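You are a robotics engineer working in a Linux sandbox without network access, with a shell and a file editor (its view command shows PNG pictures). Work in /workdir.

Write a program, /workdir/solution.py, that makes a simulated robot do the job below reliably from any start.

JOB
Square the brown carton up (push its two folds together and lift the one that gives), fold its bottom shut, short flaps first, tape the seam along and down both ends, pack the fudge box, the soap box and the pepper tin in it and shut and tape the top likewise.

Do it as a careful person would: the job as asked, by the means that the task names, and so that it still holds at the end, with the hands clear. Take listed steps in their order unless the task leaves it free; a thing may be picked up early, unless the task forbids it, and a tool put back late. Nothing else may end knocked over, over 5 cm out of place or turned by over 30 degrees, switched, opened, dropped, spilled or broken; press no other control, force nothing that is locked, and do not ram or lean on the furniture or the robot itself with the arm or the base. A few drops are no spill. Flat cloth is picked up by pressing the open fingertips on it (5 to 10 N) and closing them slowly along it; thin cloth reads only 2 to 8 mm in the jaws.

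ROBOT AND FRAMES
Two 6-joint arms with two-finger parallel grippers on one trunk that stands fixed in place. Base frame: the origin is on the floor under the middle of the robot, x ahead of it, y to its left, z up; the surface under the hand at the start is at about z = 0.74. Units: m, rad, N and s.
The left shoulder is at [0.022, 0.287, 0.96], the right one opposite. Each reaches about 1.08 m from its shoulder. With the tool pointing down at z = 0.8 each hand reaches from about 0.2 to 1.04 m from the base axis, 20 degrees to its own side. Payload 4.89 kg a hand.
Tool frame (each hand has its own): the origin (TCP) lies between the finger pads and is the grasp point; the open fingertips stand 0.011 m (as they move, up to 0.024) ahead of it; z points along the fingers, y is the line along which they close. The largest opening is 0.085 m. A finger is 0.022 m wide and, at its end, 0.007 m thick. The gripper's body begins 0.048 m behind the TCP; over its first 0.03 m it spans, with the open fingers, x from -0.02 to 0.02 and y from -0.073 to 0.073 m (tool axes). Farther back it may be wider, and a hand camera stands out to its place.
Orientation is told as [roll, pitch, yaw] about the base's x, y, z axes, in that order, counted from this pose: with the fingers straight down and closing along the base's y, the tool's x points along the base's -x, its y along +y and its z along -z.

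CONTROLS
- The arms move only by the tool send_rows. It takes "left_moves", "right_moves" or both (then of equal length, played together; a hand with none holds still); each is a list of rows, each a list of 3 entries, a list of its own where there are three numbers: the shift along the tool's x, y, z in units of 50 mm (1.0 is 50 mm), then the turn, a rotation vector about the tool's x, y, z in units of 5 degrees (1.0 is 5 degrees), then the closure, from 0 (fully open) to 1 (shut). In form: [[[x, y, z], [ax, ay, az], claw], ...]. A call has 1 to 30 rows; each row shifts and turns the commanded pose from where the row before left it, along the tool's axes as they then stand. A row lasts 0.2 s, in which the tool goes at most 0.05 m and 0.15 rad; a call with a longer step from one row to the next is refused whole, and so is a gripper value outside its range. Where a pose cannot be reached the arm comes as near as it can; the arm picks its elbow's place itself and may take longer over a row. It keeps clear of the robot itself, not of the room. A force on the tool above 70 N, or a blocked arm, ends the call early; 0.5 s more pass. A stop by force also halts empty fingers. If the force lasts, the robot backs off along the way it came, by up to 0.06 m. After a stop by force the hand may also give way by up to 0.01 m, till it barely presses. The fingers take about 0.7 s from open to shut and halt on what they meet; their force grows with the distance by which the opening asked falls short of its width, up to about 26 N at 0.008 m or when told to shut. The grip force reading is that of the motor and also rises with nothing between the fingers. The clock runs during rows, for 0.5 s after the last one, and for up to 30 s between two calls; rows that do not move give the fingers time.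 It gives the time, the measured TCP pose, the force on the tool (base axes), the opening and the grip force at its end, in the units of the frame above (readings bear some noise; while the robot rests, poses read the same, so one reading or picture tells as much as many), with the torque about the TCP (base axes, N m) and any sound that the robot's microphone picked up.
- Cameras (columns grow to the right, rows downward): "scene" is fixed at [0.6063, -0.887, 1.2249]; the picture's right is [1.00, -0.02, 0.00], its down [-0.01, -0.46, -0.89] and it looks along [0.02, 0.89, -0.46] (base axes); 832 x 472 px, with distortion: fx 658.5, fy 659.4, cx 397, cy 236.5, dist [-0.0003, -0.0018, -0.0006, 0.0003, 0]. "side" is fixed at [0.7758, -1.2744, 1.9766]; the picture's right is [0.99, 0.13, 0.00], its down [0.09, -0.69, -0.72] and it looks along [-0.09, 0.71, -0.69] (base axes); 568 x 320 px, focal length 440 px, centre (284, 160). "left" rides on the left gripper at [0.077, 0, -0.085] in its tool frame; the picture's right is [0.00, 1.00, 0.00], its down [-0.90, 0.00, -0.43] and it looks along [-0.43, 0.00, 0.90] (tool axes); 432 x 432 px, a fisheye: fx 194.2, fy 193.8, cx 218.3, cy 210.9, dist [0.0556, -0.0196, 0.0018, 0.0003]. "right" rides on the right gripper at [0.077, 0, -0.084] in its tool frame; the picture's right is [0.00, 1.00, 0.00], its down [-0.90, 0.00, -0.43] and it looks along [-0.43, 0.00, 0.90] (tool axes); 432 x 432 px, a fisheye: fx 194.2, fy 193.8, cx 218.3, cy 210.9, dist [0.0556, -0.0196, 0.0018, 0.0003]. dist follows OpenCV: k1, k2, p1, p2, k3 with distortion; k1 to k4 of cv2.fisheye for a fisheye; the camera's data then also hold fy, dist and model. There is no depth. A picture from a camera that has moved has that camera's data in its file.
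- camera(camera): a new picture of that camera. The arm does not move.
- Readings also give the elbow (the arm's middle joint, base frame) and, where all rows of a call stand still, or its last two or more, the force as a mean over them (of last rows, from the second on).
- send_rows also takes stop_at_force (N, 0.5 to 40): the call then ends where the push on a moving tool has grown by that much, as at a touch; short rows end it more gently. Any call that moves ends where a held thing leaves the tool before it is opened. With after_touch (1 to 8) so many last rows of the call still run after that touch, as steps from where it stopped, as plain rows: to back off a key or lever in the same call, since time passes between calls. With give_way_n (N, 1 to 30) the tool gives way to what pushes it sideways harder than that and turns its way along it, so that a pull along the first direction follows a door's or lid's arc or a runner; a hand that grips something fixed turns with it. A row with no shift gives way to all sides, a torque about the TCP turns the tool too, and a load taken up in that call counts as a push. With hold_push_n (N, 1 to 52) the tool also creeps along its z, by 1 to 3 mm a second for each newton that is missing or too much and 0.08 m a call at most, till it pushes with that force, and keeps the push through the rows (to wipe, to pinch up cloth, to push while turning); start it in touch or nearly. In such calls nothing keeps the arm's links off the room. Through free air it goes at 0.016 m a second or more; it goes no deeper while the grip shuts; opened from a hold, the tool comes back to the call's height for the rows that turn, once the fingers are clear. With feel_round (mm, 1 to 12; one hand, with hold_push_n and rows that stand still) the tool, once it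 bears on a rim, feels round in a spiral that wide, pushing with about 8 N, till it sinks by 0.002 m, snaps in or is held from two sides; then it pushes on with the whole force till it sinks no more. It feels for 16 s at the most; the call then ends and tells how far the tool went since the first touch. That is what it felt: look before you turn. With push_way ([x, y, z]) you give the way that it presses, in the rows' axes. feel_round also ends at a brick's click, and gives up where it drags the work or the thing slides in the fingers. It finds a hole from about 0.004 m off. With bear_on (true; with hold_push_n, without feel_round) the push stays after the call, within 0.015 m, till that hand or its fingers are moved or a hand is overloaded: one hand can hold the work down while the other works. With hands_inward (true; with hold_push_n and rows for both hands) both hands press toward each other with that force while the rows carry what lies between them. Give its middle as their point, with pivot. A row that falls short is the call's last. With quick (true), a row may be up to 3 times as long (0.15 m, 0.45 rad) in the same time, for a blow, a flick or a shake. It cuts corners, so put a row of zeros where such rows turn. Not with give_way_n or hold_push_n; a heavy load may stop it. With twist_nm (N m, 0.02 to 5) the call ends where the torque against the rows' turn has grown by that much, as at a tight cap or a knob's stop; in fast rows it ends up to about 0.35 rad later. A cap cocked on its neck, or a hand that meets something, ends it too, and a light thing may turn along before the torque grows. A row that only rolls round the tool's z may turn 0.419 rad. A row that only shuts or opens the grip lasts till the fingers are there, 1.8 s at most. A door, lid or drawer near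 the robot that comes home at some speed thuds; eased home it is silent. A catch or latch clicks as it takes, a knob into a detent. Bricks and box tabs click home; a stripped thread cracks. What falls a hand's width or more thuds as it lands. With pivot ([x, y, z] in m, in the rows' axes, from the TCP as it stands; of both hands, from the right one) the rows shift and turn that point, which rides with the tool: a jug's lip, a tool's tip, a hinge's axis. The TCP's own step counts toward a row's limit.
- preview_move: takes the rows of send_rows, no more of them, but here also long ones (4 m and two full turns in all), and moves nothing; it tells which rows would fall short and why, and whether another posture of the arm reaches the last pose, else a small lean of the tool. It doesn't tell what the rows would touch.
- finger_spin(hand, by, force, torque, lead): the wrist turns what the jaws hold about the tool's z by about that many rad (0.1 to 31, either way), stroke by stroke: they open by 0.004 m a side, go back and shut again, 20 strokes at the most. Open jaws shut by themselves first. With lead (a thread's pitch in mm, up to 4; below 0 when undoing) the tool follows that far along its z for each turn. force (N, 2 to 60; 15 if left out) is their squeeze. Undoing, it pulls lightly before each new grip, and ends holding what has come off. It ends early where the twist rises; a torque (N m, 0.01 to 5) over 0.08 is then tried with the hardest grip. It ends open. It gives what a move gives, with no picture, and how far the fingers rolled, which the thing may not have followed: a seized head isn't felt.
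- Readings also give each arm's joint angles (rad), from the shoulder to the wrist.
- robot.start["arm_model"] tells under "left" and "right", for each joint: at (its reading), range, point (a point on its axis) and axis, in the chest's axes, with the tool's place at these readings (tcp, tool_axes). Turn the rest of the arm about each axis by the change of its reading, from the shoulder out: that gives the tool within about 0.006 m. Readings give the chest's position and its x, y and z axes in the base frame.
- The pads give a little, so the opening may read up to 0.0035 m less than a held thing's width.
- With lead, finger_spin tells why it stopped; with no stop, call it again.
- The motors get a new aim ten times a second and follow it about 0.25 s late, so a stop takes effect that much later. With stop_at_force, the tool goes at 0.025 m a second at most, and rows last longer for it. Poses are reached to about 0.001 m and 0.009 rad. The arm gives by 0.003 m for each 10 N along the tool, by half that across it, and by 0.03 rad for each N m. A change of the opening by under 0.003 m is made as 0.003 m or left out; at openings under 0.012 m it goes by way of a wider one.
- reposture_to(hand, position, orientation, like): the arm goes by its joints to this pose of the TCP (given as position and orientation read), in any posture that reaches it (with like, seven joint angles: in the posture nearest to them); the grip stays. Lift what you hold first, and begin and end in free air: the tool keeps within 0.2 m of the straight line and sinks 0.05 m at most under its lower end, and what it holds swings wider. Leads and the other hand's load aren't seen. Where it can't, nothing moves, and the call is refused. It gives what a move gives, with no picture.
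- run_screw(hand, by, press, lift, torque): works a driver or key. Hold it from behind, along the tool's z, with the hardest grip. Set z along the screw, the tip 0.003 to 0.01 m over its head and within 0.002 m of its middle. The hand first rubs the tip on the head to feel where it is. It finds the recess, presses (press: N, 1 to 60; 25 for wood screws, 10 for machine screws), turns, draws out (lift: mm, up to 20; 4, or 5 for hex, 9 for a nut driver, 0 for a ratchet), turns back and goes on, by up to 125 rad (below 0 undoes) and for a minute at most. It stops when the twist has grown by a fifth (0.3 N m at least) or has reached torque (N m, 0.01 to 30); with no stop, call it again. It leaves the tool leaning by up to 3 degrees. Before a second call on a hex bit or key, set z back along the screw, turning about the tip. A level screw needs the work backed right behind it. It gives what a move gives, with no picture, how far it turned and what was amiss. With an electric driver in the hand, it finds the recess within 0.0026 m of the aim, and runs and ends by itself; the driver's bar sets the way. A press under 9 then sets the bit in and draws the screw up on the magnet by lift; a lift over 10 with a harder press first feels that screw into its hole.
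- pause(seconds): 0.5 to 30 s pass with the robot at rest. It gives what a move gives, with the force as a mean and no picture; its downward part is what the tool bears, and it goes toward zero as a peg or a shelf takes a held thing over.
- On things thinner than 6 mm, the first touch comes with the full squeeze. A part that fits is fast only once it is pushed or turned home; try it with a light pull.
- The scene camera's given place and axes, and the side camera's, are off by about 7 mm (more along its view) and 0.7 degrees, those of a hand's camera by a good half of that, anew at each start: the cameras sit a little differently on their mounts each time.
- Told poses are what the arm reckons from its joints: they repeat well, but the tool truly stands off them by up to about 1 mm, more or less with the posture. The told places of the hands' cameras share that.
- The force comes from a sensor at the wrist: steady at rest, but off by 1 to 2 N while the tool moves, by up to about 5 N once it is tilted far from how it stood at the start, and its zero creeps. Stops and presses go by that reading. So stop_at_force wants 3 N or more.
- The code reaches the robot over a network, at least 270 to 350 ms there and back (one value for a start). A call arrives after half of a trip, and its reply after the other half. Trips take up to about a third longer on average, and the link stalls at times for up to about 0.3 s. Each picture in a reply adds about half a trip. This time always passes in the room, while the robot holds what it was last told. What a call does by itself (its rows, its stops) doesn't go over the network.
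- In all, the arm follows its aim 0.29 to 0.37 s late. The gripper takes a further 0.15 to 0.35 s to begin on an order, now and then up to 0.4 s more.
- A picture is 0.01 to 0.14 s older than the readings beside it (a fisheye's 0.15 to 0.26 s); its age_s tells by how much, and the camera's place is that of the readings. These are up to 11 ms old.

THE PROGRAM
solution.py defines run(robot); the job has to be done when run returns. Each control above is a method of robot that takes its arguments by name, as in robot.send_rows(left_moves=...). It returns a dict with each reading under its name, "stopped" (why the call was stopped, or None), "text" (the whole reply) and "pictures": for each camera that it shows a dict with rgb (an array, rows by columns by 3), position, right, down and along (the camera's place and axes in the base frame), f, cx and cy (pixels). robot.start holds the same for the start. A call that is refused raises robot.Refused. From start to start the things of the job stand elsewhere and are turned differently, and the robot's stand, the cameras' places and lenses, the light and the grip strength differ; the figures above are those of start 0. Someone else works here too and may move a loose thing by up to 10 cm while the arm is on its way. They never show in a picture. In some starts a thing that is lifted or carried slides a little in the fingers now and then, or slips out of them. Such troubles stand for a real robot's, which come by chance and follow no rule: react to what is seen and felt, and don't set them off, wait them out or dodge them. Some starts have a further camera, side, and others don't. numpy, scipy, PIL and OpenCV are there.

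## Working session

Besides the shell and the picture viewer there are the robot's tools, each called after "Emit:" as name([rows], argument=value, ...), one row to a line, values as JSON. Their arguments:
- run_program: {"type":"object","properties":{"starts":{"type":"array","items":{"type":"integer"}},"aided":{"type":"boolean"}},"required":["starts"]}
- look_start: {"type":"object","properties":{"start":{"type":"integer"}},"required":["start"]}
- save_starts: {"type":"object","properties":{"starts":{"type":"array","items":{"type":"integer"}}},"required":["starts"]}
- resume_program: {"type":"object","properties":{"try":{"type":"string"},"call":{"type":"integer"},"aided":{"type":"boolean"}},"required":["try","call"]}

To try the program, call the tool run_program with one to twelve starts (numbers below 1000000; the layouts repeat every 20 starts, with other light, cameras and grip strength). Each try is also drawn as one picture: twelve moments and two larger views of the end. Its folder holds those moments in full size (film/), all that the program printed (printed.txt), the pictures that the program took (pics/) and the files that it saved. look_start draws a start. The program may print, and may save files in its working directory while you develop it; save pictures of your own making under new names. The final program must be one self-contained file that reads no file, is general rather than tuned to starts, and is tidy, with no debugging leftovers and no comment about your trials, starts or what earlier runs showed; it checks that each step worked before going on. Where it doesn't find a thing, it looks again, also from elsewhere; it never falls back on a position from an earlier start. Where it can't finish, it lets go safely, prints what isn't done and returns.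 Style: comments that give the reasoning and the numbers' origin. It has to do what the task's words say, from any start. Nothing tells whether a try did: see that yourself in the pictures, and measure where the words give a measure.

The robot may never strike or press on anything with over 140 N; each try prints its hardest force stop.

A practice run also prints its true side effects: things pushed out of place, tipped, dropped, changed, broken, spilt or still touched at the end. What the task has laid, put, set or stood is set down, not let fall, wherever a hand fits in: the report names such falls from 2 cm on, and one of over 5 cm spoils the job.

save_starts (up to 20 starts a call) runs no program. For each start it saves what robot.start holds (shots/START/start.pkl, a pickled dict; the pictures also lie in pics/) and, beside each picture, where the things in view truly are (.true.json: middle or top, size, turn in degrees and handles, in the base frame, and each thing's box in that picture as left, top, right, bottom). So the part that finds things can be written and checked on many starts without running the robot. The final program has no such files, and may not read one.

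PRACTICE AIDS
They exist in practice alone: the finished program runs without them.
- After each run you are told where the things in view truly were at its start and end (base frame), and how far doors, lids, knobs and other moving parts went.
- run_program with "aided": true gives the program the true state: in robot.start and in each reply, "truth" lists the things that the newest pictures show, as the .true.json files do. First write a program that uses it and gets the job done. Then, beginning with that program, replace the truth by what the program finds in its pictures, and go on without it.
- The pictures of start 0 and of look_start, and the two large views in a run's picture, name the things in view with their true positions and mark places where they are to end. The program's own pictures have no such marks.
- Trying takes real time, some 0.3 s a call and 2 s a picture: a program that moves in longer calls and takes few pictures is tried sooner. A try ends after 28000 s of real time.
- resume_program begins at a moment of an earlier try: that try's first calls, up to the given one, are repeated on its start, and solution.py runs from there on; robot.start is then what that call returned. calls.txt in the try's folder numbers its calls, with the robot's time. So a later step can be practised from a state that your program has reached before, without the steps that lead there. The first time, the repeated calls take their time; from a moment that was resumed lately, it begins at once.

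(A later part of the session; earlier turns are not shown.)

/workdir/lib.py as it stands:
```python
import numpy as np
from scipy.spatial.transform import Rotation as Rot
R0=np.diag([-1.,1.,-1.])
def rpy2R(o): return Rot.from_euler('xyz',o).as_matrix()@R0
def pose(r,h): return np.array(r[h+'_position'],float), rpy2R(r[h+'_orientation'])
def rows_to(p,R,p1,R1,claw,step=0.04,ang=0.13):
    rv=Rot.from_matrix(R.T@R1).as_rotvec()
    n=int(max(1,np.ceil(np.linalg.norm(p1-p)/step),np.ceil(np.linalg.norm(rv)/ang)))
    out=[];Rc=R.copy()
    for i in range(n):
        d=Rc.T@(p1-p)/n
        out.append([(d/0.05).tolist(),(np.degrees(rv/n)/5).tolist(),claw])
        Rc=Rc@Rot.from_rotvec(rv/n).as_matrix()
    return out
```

View /workdir/v/a.png

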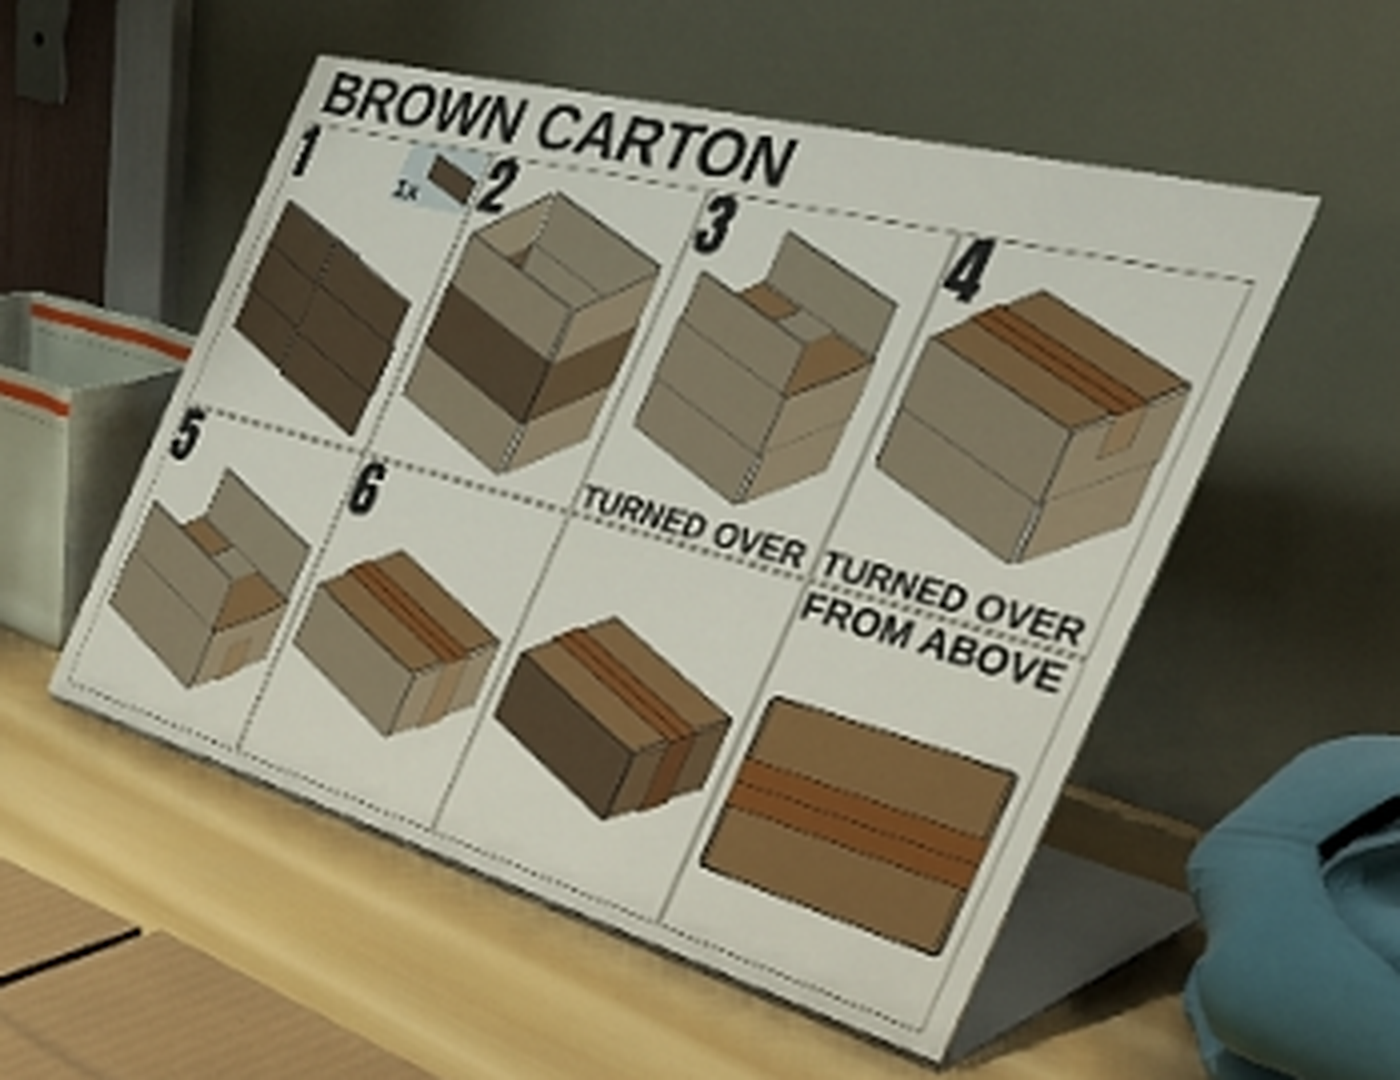

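Emit:
run_program(starts=[13], aided=true)

```text
start 13: the program ran to its end; ended at 9 s after 10 calls; force stops 0; side effects: none; picture: runs/002_start13/film.png
truly, at the start (base frame, m): brown carton middle [0.633, -0.018, 0.742], turned -45.0 degrees; fudge box middle [0.385, 0.103, 0.767], turned -45.0 degrees; brown carton inside top [0.601, -0.049, 0.828], turned -45.0 degrees; soap box middle [0.463, 0.18, 0.766], turned -45.0 degrees; pepper tin middle [0.541, 0.258, 0.768], turned -45.0 degrees; brown carton back bottom flap middle [0.687, -0.204, 0.752], turned to 0.0 degrees (shut 90.0, open 0.0); brown carton right bottom flap middle [0.714, -0.226, 0.745], turned to -0.0 degrees (shut 90.0, open 0.0); brown carton back wall middle [0.753, -0.138, 0.752], turned to 178.0 degrees (shut 90.0, open 0.0); open gear bag middle [0.654, 0.421, 0.794]; brown carton back top flap middle [0.819, -0.071, 0.752], turned to 0.0 degrees (shut 90.0, open 0.0); brown carton front bottom flap middle [0.567, -0.084, 0.742], turned to 0.0 degrees (shut 90.0, open 0.0); narrow board middle [0.463, 0.18, 0.744], turned -45.0 degrees; brown carton left bottom flap middle [0.544, -0.056, 0.749], turned to 0.0 degrees (shut 90.0, open 0.0); red tape gun middle [0.936, -0.301, 0.769], turned 45.0 degrees; brown carton left wall middle [0.608, 0.007, 0.749], turned to 2.0 degrees (shut 90.0, open 0.0); brown carton front top flap middle [0.699, 0.049, 0.742], turned to 0.0 degrees (shut 90.0, open 0.0)
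truly, at the end (base frame, m): brown carton middle [0.633, -0.018, 0.742], turned -45.0 degrees; fudge box middle [0.385, 0.103, 0.767], turned -45.0 degrees; brown carton inside top [0.601, -0.049, 0.828], turned -45.0 degrees; soap box middle [0.463, 0.18, 0.766], turned -45.0 degrees; pepper tin middle [0.541, 0.258, 0.768], turned -45.0 degrees; red tape gun middle [0.936, -0.301, 0.769], turned 45.0 degrees; brown carton right wall middle [0.778, -0.163, 0.745], turned to 2.0 degrees (shut 90.0, open 0.0); brown carton right bottom flap middle [0.714, -0.226, 0.745], turned to -0.0 degrees (shut 90.0, open 0.0); brown carton back wall middle [0.753, -0.138, 0.752], turned to 178.0 degrees (shut 90.0, open 0.0); brown carton back bottom flap middle [0.687, -0.204, 0.752], turned to 0.0 degrees (shut 90.0, open 0.0); brown carton back top flap middle [0.819, -0.071, 0.752], turned to 0.0 degrees (shut 90.0, open 0.0); open gear bag middle [0.654, 0.421, 0.794]; lifeboat middle [1.064, -0.463, 0.746], turned -45.0 degrees; cabin block middle [1.138, -0.396, 0.747], turned -45.0 degrees; narrow board middle [0.463, 0.18, 0.744], turned -45.0 degrees; lifeboat middle [1.114, -0.513, 0.746], turned -45.0 degrees
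truly, parts that move: brown carton back bottom flap turns from 90 (shut) to 0 (open) degrees: 0 at the start, 0 to 0 on the way, 0 at the end; brown carton right bottom flap turns from 90 (shut) to 0 (open) degrees: -0 at the start, -0 to -0 on the way, -0 at the end; brown carton back wall turns from 90 (shut) to 0 (open) degrees: 178 at the start, 178 to 178 on the way, 178 at the end; brown carton back top flap turns from 90 (shut) to 0 (open) degrees: 0 at the start, 0 to 0 on the way, 0 at the end; brown carton front bottom flap turns from 90 (shut) to 0 (open) degrees: 0 at the start, 0 to 0 on the way, 0 at the end; brown carton left bottom flap turns from 90 (shut) to 0 (open) degrees: 0 at the start, 0 to 0 on the way, 0 at the end; brown carton left wall turns from 90 (shut) to 0 (open) degrees: 2 at the start, 2 to 2 on the way, 2 at the end; brown carton front top flap turns from 90 (shut) to 0 (open) degrees: 0 at the start, 0 to 0 on the way, 0 at the end
007, 0.749], 'moves': 'turns', 'axis': [-0.71, -0.71, 0.0], 'pivot': [0.668, -0.053, 0.75], 'now': 2.0, 'shut_open': [90.0, 0.0]}, {'name': 'brown carton front top flap', 'centre': [0.699, 0.049, 0.742], 'handles': [[0.724, 0.073, 0.742]], 'moves': 'turns', 'axis': [0.71, -0.71, 0.0], 'pivot': [0.669, 0.018, 0.742], 'now': 0.0, 'shut_open': [90.0, 0.0]}]
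[ 0.95931749 -0.27768251  0.87915197]
2.3947882652282715 [] None [ 0.95931749 -0.27768251  0.87915197] [0.877, -0.2651, 0.9102]
clock: 2.1
left_position: [0.5209, 0.3151, 1.0261]
left_orientation: [0.0, 0.0, 0.0]
left_ft_force: [0.1, 0.3, -0.6]
left_ft_torque: [-0.05, 0.0, 0.0]
left_opening: 0.0851
left_grasp_force: 0.0
left_joint angles: [-0.065, -0.051, 0.0, 1.922, 1.871, 1.571, -0.065]
left_elbow: [0.0389, 0.4121, 1.384]
right_position: [0.877, -0.2651, 0.9102]
right_orientation: [-0.038, 0.302, 0.525]
right_ft_force: [0.2, 0.4, 0.1]
right_ft_torque: [-0.05, 0.05, 0.0]
right_opening: 0.0
right_grasp_force: 27.6
right_joint angles: [0.073, 1.283, 0.0, 0.068, 1.093, 1.737, -0.436]
right_elbow: [0.466, -0.3829, 1.0809]
right hand out of reach, approached as far as the arm can: row 6 (row 6: joint 3 at its end (1 is at the shoulder); short by 0.018 m and 0.052 rad)
right joints allow a turn about the tool's z of: [3.491, -2.618]
chest position: [0.0003, -0.0002, 0.9599]
chest axes: [[1.0, 0.0, -0.0002], [0.0, 1.0, 0.0001], [0.0002, -0.0001, 1.0]] dict_keys(['stopped', 'text', 'clock', 'left_position', 'left_orientation', 'left_ft_force', 'left_ft_torque', 'left_opening', 'left_grasp_force', 'left_joint angles', 'left_elbow', 'right_position', 'right_orientation', 'right_ft_force', 'right_ft_torque', 'right_opening', 'right_grasp_force', 'right_joint angles', 'right_elbow', 'right hand out of reach, approached as far as the arm can', "right joints allow a turn about the tool's z of", 'chest position', 'chest axes', 'truth', 'pictures'])
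[ 1.03001749 -0.20698251  0.82915197]
1.5791795253753662 [] None [ 1.03001749 -0.20698251  0.82915197] [0.8767, -0.2651, 0.9097]
[ 0.99369576 -0.17066079  0.83321804]
1.4473755359649658 [] None [ 0.99369576 -0.17066079  0.83321804] [0.8812, -0.2598, 0.9046]
[ 1.06633921 -0.24330424  0.83321804]
1.2420616149902344 [] None [ 1.06633921 -0.24330424  0.83321804] [0.8814, -0.2599, 0.9049]
[ 0.90275749 -0.33424251  0.82915197]
1.7214810848236084 [] None [ 0.90275749 -0.33424251  0.82915197] [0.885, -0.2771, 0.8873]
taken dict_keys(['stopped', 'text', 'taken', 'truth', 'pictures'])
```

```bash
cd /workdir; ls -R runs | head -60; head -c 600 runs/002_start13/printed.txt; cat runs/002_start13/calls.txt | cut -c1-250
```

```text
runs:
002_start13

runs/002_start13:
calls.txt
film
film.png
pics
printed.txt
solution.py

runs/002_start13/film:
00_0s.png
01_0s.png
02_0s.png
03_5s.png
04_5s.png
05_5s.png
06_5s.png
07_5s.png
08_5s.png
09_9s.png
10_9s.png
11_9s.png

runs/002_start13/pics:
000_left.json
000_left.png
000_right.json
000_right.png
000_scene.json
000_scene.png
000_side.json
000_side.png
002_right.json
002_right.png
004_right.json
004_right.png
007_right.json
007_right.png
009_right.json
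009_right.png
011_right.json
011_right.png
/workdir/runs/002_start13 ['.link', 'solution.py', 'printed.txt', 'pics'] True
['Refused', 'start']
[{'name': 'brown carton', 'centre': [0.633, -0.018, 0.742], 'size': [0.24, 0.101, 0.004], 'yaw': -45.0, 'tilt': 0, 'foot_top_z': [0.74, 0.743]}, {'name': 'fudge box', 'centre': [0.385, 0.103, 0.767], 'size': [0.12, 0.055, 0.036], 'yaw': -45.0, 'tilt': 0, 'foot_top_z': [0.749, 0.785]}, {'name': 'brown carton inside', 'top': [0.601, -0.049, 0.828], 'size': [0.228, 0.158], 'yaw': -45.0}, {'name': 'soap box', 'centre': [0.463, 0.18, 0.766], 'size': [0.085, 0.054, 0.034], 'yaw': -45.0, 'tilt': 0, 'fo1 2.1 s send_rows
2 2.4 s camera
3 3.7 s send_rows
4 4.0 s camera
5 5.4 s send_rows
6 5.7 s camera
7 7.0 s send_rows
8 7.3 s camera
9 8.8 s send_rows
10 9.2 s camera
```

```bash
cd /workdir; cat > kin.py <<'E'
import numpy as np
from scipy.spatial.transform import Rotation as Rot
R0=np.diag([-1.,1.,-1.])
def rot(axis,a):
    x,y,z=axis; K=np.array([[0,-z,y],[z,0,-x],[-y,x,0.]])
    return np.eye(3)+np.sin(a)*K+(1-np.cos(a))*K@K
class Arm:
    def __init__(s,start,h):
        m=start['arm_model'][h]; keep=[0,1,3,4,5,6]
        c=np.array(start['chest position'])
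        s.at=np.array(m['at'])[keep]; s.rng=np.array(m['range'])[keep]
        s.pt=np.array(m['point'])[keep]+c; s.ax=np.array(m['axis'])[keep]; s.ax/=np.linalg.norm(s.ax,axis=1)[:,None]
        s.tcp=np.array(m['tcp'])+c; s.R=np.array(m['tool_axes']).T
    def fk(s,q):
        R=np.eye(3);t=np.zeros(3);P=[];A=[]
        for p,a,d in zip(s.pt,s.ax,q-s.at):
            P.append(R@p+t);A.append(R@a)
            Q=rot(a,d); t=t+R@(p-Q@p); R=R@Q
        return R@s.tcp+t,R@s.R,np.array(P),np.array(A)
    def ik(s,p,R,q,it=30):
        q=np.array(q,float)
        for i in range(it):
            p0,Rc,P,A=s.fk(q)
            e=np.r_[p-p0,0.3*Rot.from_matrix(R@Rc.T).as_rotvec()]
            if np.linalg.norm(e)<1e-4: break
            J=np.r_[np.cross(A,p0-P).T,0.3*A.T]
            d=J.T@np.linalg.solve(J@J.T+1e-4*np.eye(6),e)
            q=np.clip(q+d*min(1,0.4/np.abs(d).max()),s.rng[:,0],s.rng[:,1])
        return q,np.linalg.norm(e)
E
cat > solution.py <<'E'
import os,sys,time
sys.path.insert(0,'/workdir')
from lib import *
def look_R(cam,target,up):
    a=np.array(target,float)-cam;a/=np.linalg.norm(a)
    d=-np.array(up,float);d-=a*(d@a);d/=np.linalg.norm(d);r=np.cross(d,a)
    C=np.array([[0,1,0],[-.903,0,-.43],[-.43,0,.903]]).T
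    R=np.c_[r,d,a]@C.T
    R=Rot.from_matrix(R).as_matrix()
    return cam-R@np.array([.077,0,-.085]),R
def run(robot):
    r=robot.start
    a=np.radians(-3)
    g=np.array([0.555,-0.462,0.769]); u=np.array([np.cos(a),np.sin(a),0]); v=np.array([-u[1],u[0],0]); z=np.array([0,0,1.])
    def go(h,p1,R1):
        nonlocal r
        p,R=pose(r,h)
        rows=rows_to(p,R,p1,R1,0.0)
        for i in range(0,len(rows),30):
            r=robot.send_rows(**{h+'_moves':rows[i:i+30]})
            print(r['stopped'],p1.round(3),r[h+'_position'])
    for cam,t,up in [(g+z*.2,g,-u),(g+.11*u+z*.155,g+.11*u,-u),(g+.1*u+z*.14+.13*v,g+.11*u,-u),(g+.1*u+z*.14-.13*v,g+.11*u,-u),(g-.08*u+z*.16,g-.08*u,-u),(g-.06*u+z*.14-.12*v,g-.06*u,-u),(g-.06*u+z*.14+.12*v,g-.06*u,-u)]:
        p1,R1=look_R(cam,t,up)
        go('right',p1,R1)
        go('right',p1,R1)
        c=robot.camera(camera='right')
E
```

```text
(no output)
```

Emit:
run_program(starts=[6])

```text
start 6: the program ran to its end; ended at 29 s after 21 calls; force stops 0; side effects: none; picture: runs/003_start6/film.png
truly, at the start (base frame, m): brown carton middle [0.436, -0.131, 0.742], turned -72.0 degrees; fudge box middle [0.44, 0.16, 0.767], turned -88.0 degrees; brown carton inside top [0.394, -0.144, 0.828], turned -72.0 degrees; soap box middle [0.55, 0.163, 0.766], turned -88.0 degrees; pepper tin middle [0.66, 0.167, 0.768], turned -88.0 degrees; red tape gun middle [0.555, -0.462, 0.769], turned -3.0 degrees; narrow board middle [0.55, 0.163, 0.744], turned -88.0 degrees; open gear bag middle [0.81, 0.185, 0.794]; brown carton back top flap middle [0.577, -0.264, 0.752], turned to 0.0 degrees (shut 90.0, open 0.0); brown carton right wall middle [0.498, -0.326, 0.745], turned to 2.0 degrees (shut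 90.0, open 0.0); brown carton back wall middle [0.488, -0.293, 0.752], turned to 178.0 degrees (shut 90.0, open 0.0); brown carton right bottom flap middle [0.413, -0.353, 0.745], turned to -0.0 degrees (shut 90.0, open 0.0); brown carton back bottom flap middle [0.398, -0.321, 0.752], turned to 0.0 degrees (shut 90.0, open 0.0); teal shorts middle [0.847, -0.484, 0.773], its own corners (two of the hem, then the upper outer ends) [[0.798, -0.473, 0.741], [0.804, -0.591, 0.741], [0.913, -0.605, 0.744], [0.939, -0.455, 0.743]], the middle of its top edge [0.868, -0.56, 0.741], 18% lying open; carton leaflet middle [0.847, -0.123, 0.873], turned -90.0 degrees; brown carton front top flap middle [0.526, -0.102, 0.742], turned to 0.0 degrees (shut 90.0, open 0.0)
truly, at the end (base frame, m): brown carton middle [0.436, -0.131, 0.742], turned -72.0 degrees; fudge box middle [0.44, 0.16, 0.767], turned -88.0 degrees; brown carton inside top [0.394, -0.144, 0.828], turned -72.0 degrees; soap box middle [0.55, 0.163, 0.766], turned -88.0 degrees; pepper tin middle [0.66, 0.167, 0.768], turned -88.0 degrees; red tape gun middle [0.555, -0.462, 0.769], turned -3.0 degrees; brown carton right wall middle [0.498, -0.326, 0.745], turned to 2.0 degrees (shut 90.0, open 0.0); brown carton back wall middle [0.488, -0.293, 0.752], turned to 178.0 degrees (shut 90.0, open 0.0); brown carton right bottom flap middle [0.413, -0.353, 0.745], turned to -0.0 degrees (shut 90.0, open 0.0); brown carton back top flap middle [0.577, -0.264, 0.752], turned to 0.0 degrees (shut 90.0, open 0.0); brown carton back bottom flap middle [0.398, -0.321, 0.752], turned to 0.0 degrees (shut 90.0, open 0.0); narrow board middle [0.55, 0.163, 0.744], turned -88.0 degrees; open gear bag middle [0.81, 0.185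, 0.794]; brown carton front top flap middle [0.526, -0.102, 0.742], turned to 0.0 degrees (shut 90.0, open 0.0); brown carton front bottom flap middle [0.347, -0.159, 0.742], turned to 0.0 degrees (shut 90.0, open 0.0); teal shorts middle [0.847, -0.484, 0.773], its own corners (two of the hem, then the upper outer ends) [[0.798, -0.473, 0.741], [0.804, -0.591, 0.741], [0.913, -0.605, 0.744], [0.939, -0.455, 0.743]], the middle of its top edge [0.868, -0.56, 0.741], 18% lying open
truly, parts that move: brown carton back top flap turns from 90 (shut) to 0 (open) degrees: 0 at the start, 0 to 0 on the way, 0 at the end; brown carton right wall turns from 90 (shut) to 0 (open) degrees: 2 at the start, 2 to 2 on the way, 2 at the end; brown carton back wall turns from 90 (shut) to 0 (open) degrees: 178 at the start, 178 to 178 on the way, 178 at the end; brown carton right bottom flap turns from 90 (shut) to 0 (open) degrees: -0 at the start, -0 to -0 on the way, -0 at the end; brown carton back bottom flap turns from 90 (shut) to 0 (open) degrees: 0 at the start, 0 to 0 on the way, 0 at the end; brown carton front top flap turns from 90 (shut) to 0 (open) degrees: 0 at the start, 0 to 0 on the way, 0 at the end; brown carton right top flap turns from 90 (shut) to 0 (open) degrees: -0 at the start, -0 to -0 on the way, -0 at the end; brown carton front bottom flap turns from 90 (shut) to 0 (open) degrees: 0 at the start, 0 to 0 on the way, 0 at the end
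None [ 0.588 -0.464  0.859] [0.5875, -0.4641, 0.8592]
None [ 0.588 -0.464  0.859] [0.5887, -0.4632, 0.8593]
None [ 0.698 -0.469  0.814] [0.6976, -0.4696, 0.8139]
None [ 0.698 -0.469  0.814] [0.6974, -0.4697, 0.8134]
None [ 0.696 -0.413  0.83 ] [0.697, -0.4133, 0.8306]
None [ 0.696 -0.413  0.83 ] [0.6956, -0.4129, 0.8297]
None [ 0.691 -0.526  0.83 ] [0.6907, -0.5257, 0.8304]
None [ 0.691 -0.526  0.83 ] [0.6908, -0.5257, 0.8295]
None [ 0.508 -0.46   0.819] [0.5077, -0.4592, 0.8195]
None [ 0.508 -0.46   0.819] [0.5081, -0.4587, 0.8192]
None [ 0.525 -0.509  0.826] [0.5259, -0.5091, 0.8251]
None [ 0.525 -0.509  0.826] [0.5259, -0.5091, 0.8258]
None [ 0.531 -0.412  0.826] [0.531, -0.4121, 0.8263]
None [ 0.531 -0.412  0.826] [0.53, -0.4116, 0.8251]
```

```bash
cd /workdir; cat > mont.py <<'E'
import sys
from PIL import Image, ImageDraw
def mont(files,out,cols,size=None,crop=None):
    ims=[Image.open(f).convert('RGB') for f in files]
    if crop: ims=[i.crop(crop) for i in ims]
    if size: ims=[i.resize((size,int(size*i.height/i.width)),Image.LANCZOS) for i in ims]
    w=max(i.width for i in ims);h=max(i.height for i in ims)
    W=Image.new('RGB',(w*cols,h*((len(ims)+cols-1)//cols)))
    for k,i in enumerate(ims):
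        ImageDraw.Draw(i).text((3,3),'/'.join(files[k].split('/')[-3::2]),fill=(255,255,0))
        W.paste(i,(k%cols*w,k//cols*h))
    W.save(out)
if __name__=='__main__':
    # mont.py cols size [crop] files
    a=sys.argv[1:]; cols=int(a[0]); size=int(a[1]); a=a[2:]; crop=None
    if ',' in a[0]: crop=tuple(map(int,a[0].split(','))); a=a[1:]
    mont(a,'v/a.png',cols,size,crop)
E
ls runs/003_start6/pics/*right.png; python3 mont.py 3 600 66,60,366,360 $(ls runs/003_start6/pics/*right.png | tail -7 | head -6)
```

```text
runs/003_start6/pics/000_right.png
runs/003_start6/pics/003_right.png
runs/003_start6/pics/007_right.png
runs/003_start6/pics/011_right.png
runs/003_start6/pics/015_right.png
runs/003_start6/pics/018_right.png
runs/003_start6/pics/022_right.png
runs/003_start6/pics/026_right.png
```

View /workdir/v/a.png

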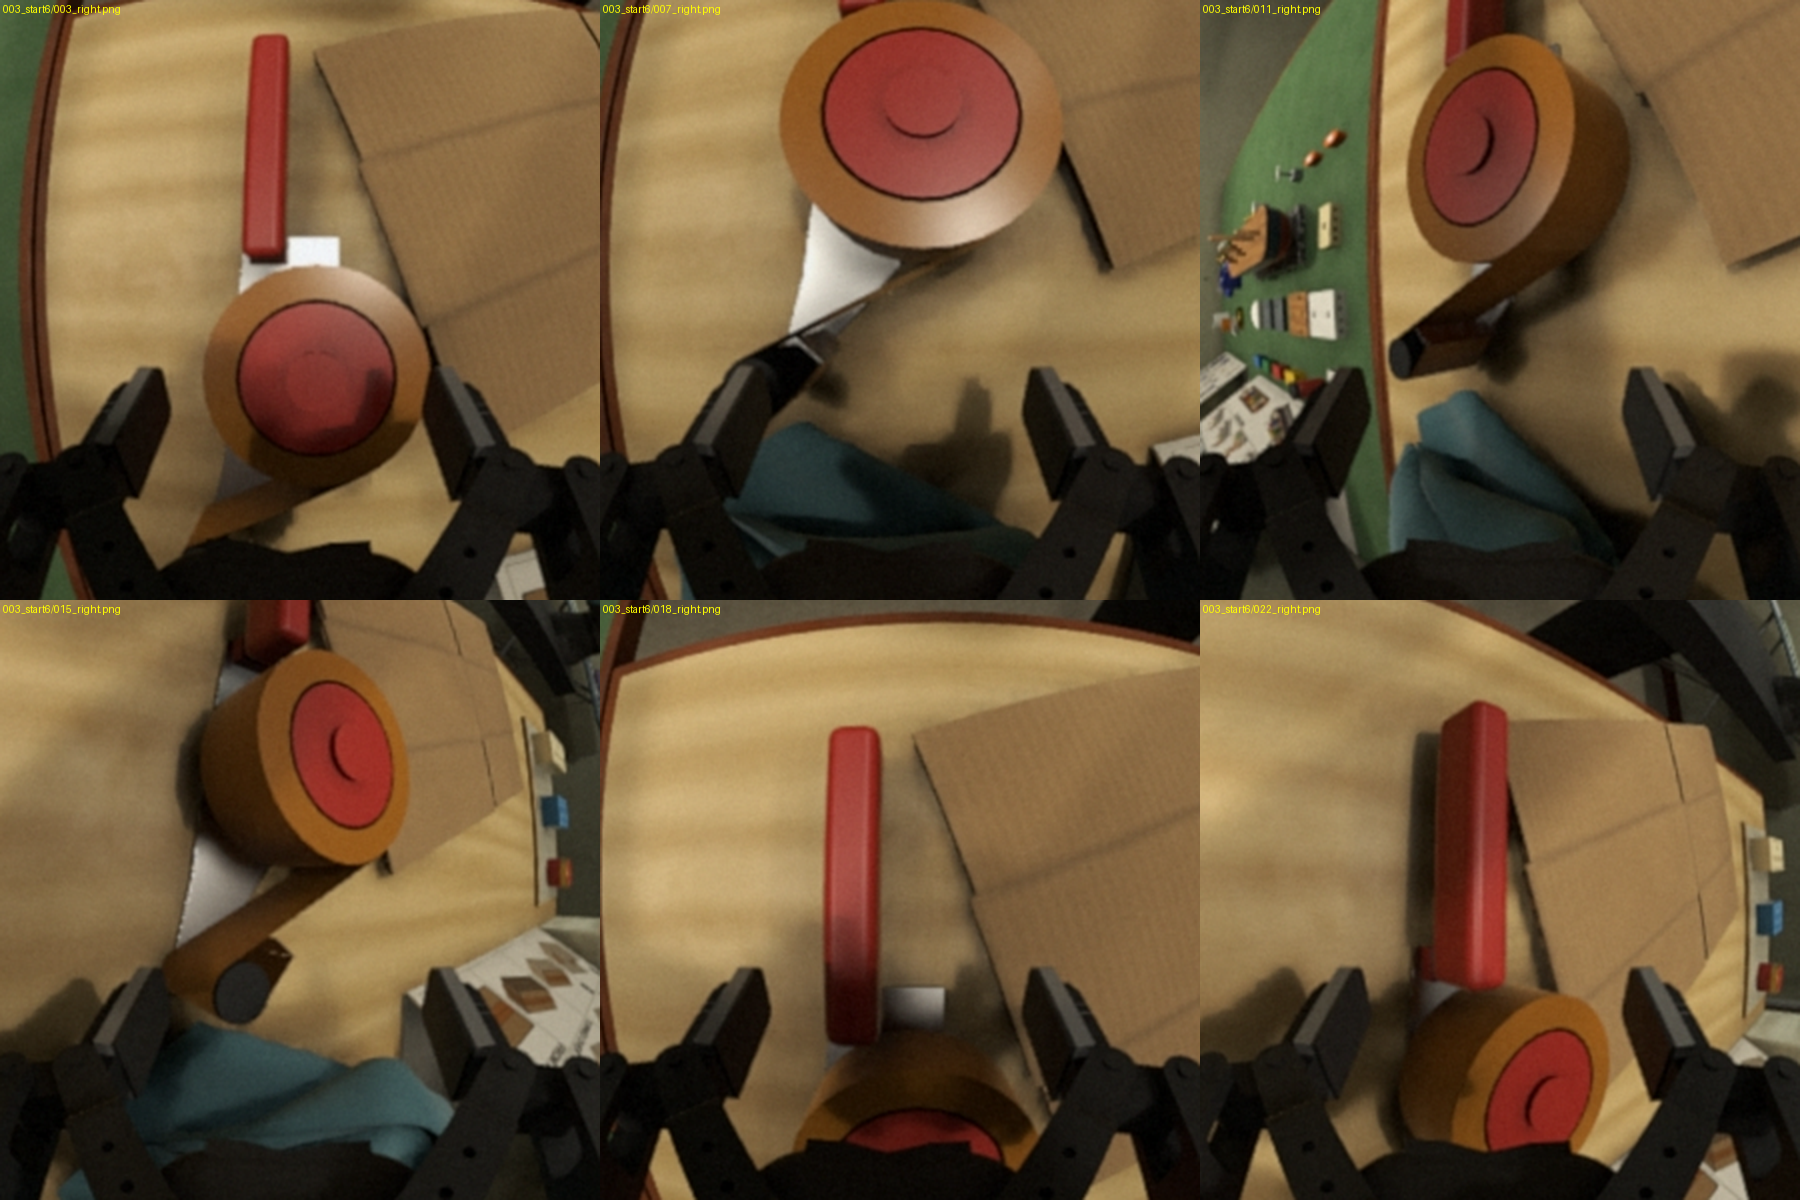

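```bash
cd /workdir; python3 -c "
from PIL import Image
W=Image.new('RGB',(1800,1200))
for k,(f,c) in enumerate([('shots/19/pics/000_scene.png',(640,360,760,440)),('shots/11/pics/000_scene.png',(690,370,810,450)),('shots/13/pics/000_scene.png',(465,170,555,230)),('shots/12/pics/000_scene.png',(430,170,520,230)),('runs/003_start6/pics/015_right.png',(130,190,250,290)),('runs/003_start6/pics/011_right.png',(140,180,260,280)),('runs/003_start6/pics/007_right.png',(110,170,230,270)),('shots/6/pics/000_scene.png',(700,380,820,460)),('shots/8/pics/000_scene.png',(450,125,540,185))]):
    W.paste(Image.open(f).crop(c).resize((600,400),Image.BICUBIC).point(lambda v:255*(v/255)**.6),(k%3*600,k//3*400))
W.save('v/a.png')"
```

```text
(no output)
```

View /workdir/v/a.png

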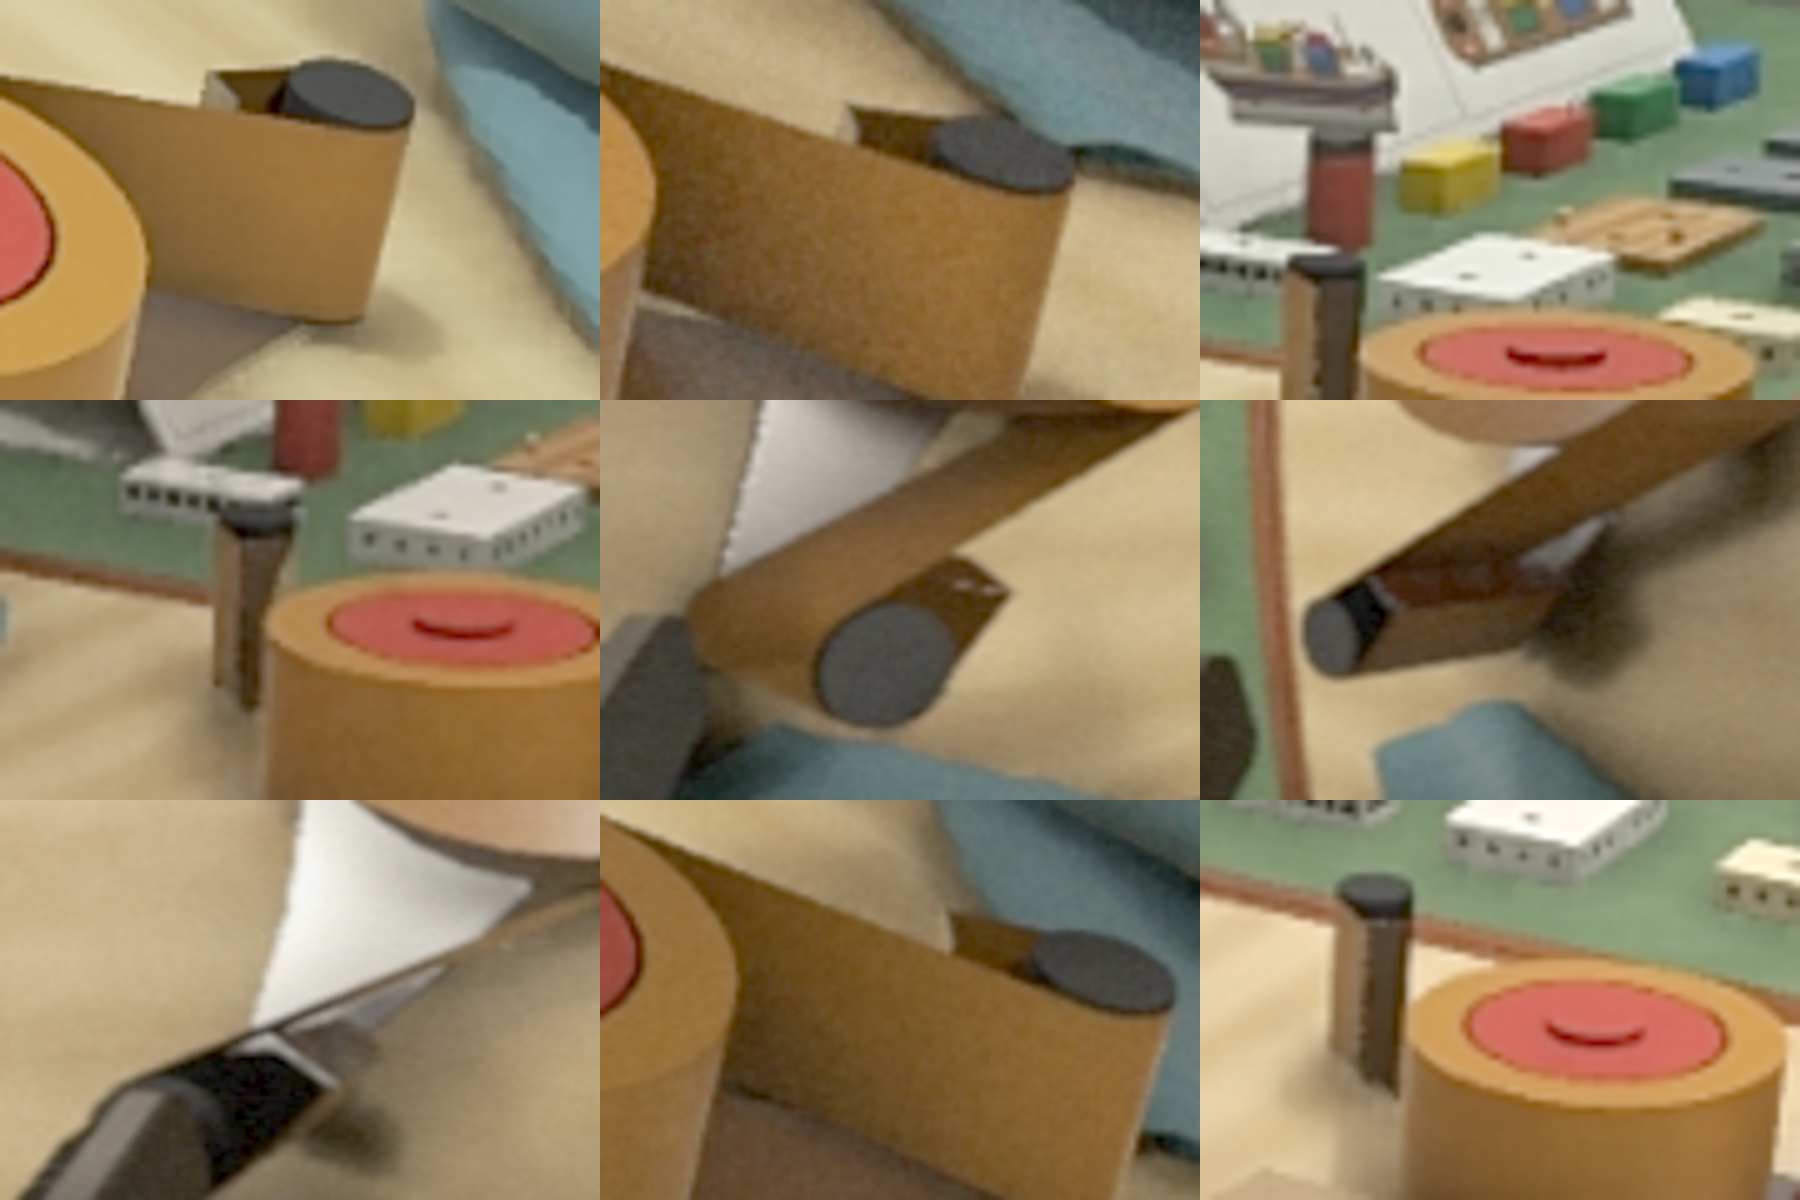

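```bash
cd /workdir; cat > cam.py <<'E'
import numpy as np, cv2, json
from PIL import Image
def load(f):
    p=json.load(open(f.replace('.png','.json'))); p={k:(np.array(v) if isinstance(v,list) else v) for k,v in p.items()}
    p['rgb']=np.array(Image.open(f).convert('RGB')); return p
def project(pic,P):
    d=np.asarray(P,float)-pic['position']
    x,y,z=d@pic['right'],d@pic['down'],d@pic['along']
    k=pic.get('dist',np.zeros(5))
    if pic.get('model')=='fisheye':
        r=np.hypot(x,y)+1e-12; t=np.arctan2(r,z); t2=t*t
        s=t*(1+t2*(k[0]+t2*(k[1]+t2*(k[2]+t2*k[3]))))/r
        a,b=x*s,y*s
    else:
        z=np.maximum(z,1e-3); a,b=x/z,y/z; r2=np.minimum(a*a+b*b,4)
        s=1+r2*(k[0]+r2*(k[1]+r2*k[4]))
        a,b=a*s+2*k[2]*a*b+k[3]*(r2+2*a*a),b*s+k[2]*(r2+2*b*b)+2*k[3]*a*b
    return np.stack([pic['cx']+pic['f']*a,pic['cy']+pic.get('fy',pic['f'])*b],-1)
def ortho(pic,o,ex,ey,xr,yr,res):
    X,Y=np.meshgrid(np.arange(xr[0],xr[1],res),np.arange(yr[1],yr[0],-res))
    uv=project(pic,np.array(o)+X[...,None]*ex+Y[...,None]*ey).astype(np.float32)
    return cv2.remap(pic['rgb'],uv[...,0],uv[...,1],cv2.INTER_CUBIC)
def grid(im,xr,yr,res,step=0.02):
    im=im.copy()
    for x in np.arange(np.ceil(xr[0]/step)*step,xr[1],step):
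        c=int(round((x-xr[0])/res)); im[::3,c:c+1]=(0,255,255); cv2.putText(im,'%d'%round(x*1000),(c+2,10),0,.35,(255,255,255))
    for y in np.arange(np.ceil(yr[0]/step)*step,yr[1],step):
        c=int(round((yr[1]-y)/res)); im[c:c+1,::3]=(0,255,255); cv2.putText(im,'%d'%round(y*1000),(2,c-2),0,.35,(255,255,255))
    return im
E
python3 -c "
from cam import *
a=np.radians(-3);u=np.array([np.cos(a),np.sin(a),0]); v=np.array([-u[1],u[0],0])
xr=(-.17,.17);yr=(-.08,.08);res=.0004
o=[]
for f,z in [('003',.794),('007',.794),('015',.794),('011',.794),('018',.786),('007',.742)]:
    p=load(f'runs/003_start6/pics/{f}_right.png')
    o.append(grid((255*(ortho(p,[.555,-.462,z],u,v,xr,yr,res)/255)**.7).astype(np.uint8),xr,yr,res))
Image.fromarray(np.vstack([np.hstack(o[i:i+2]) for i in (0,2,4)])).save('v/a.png')
"
```

```text
(no output)
```

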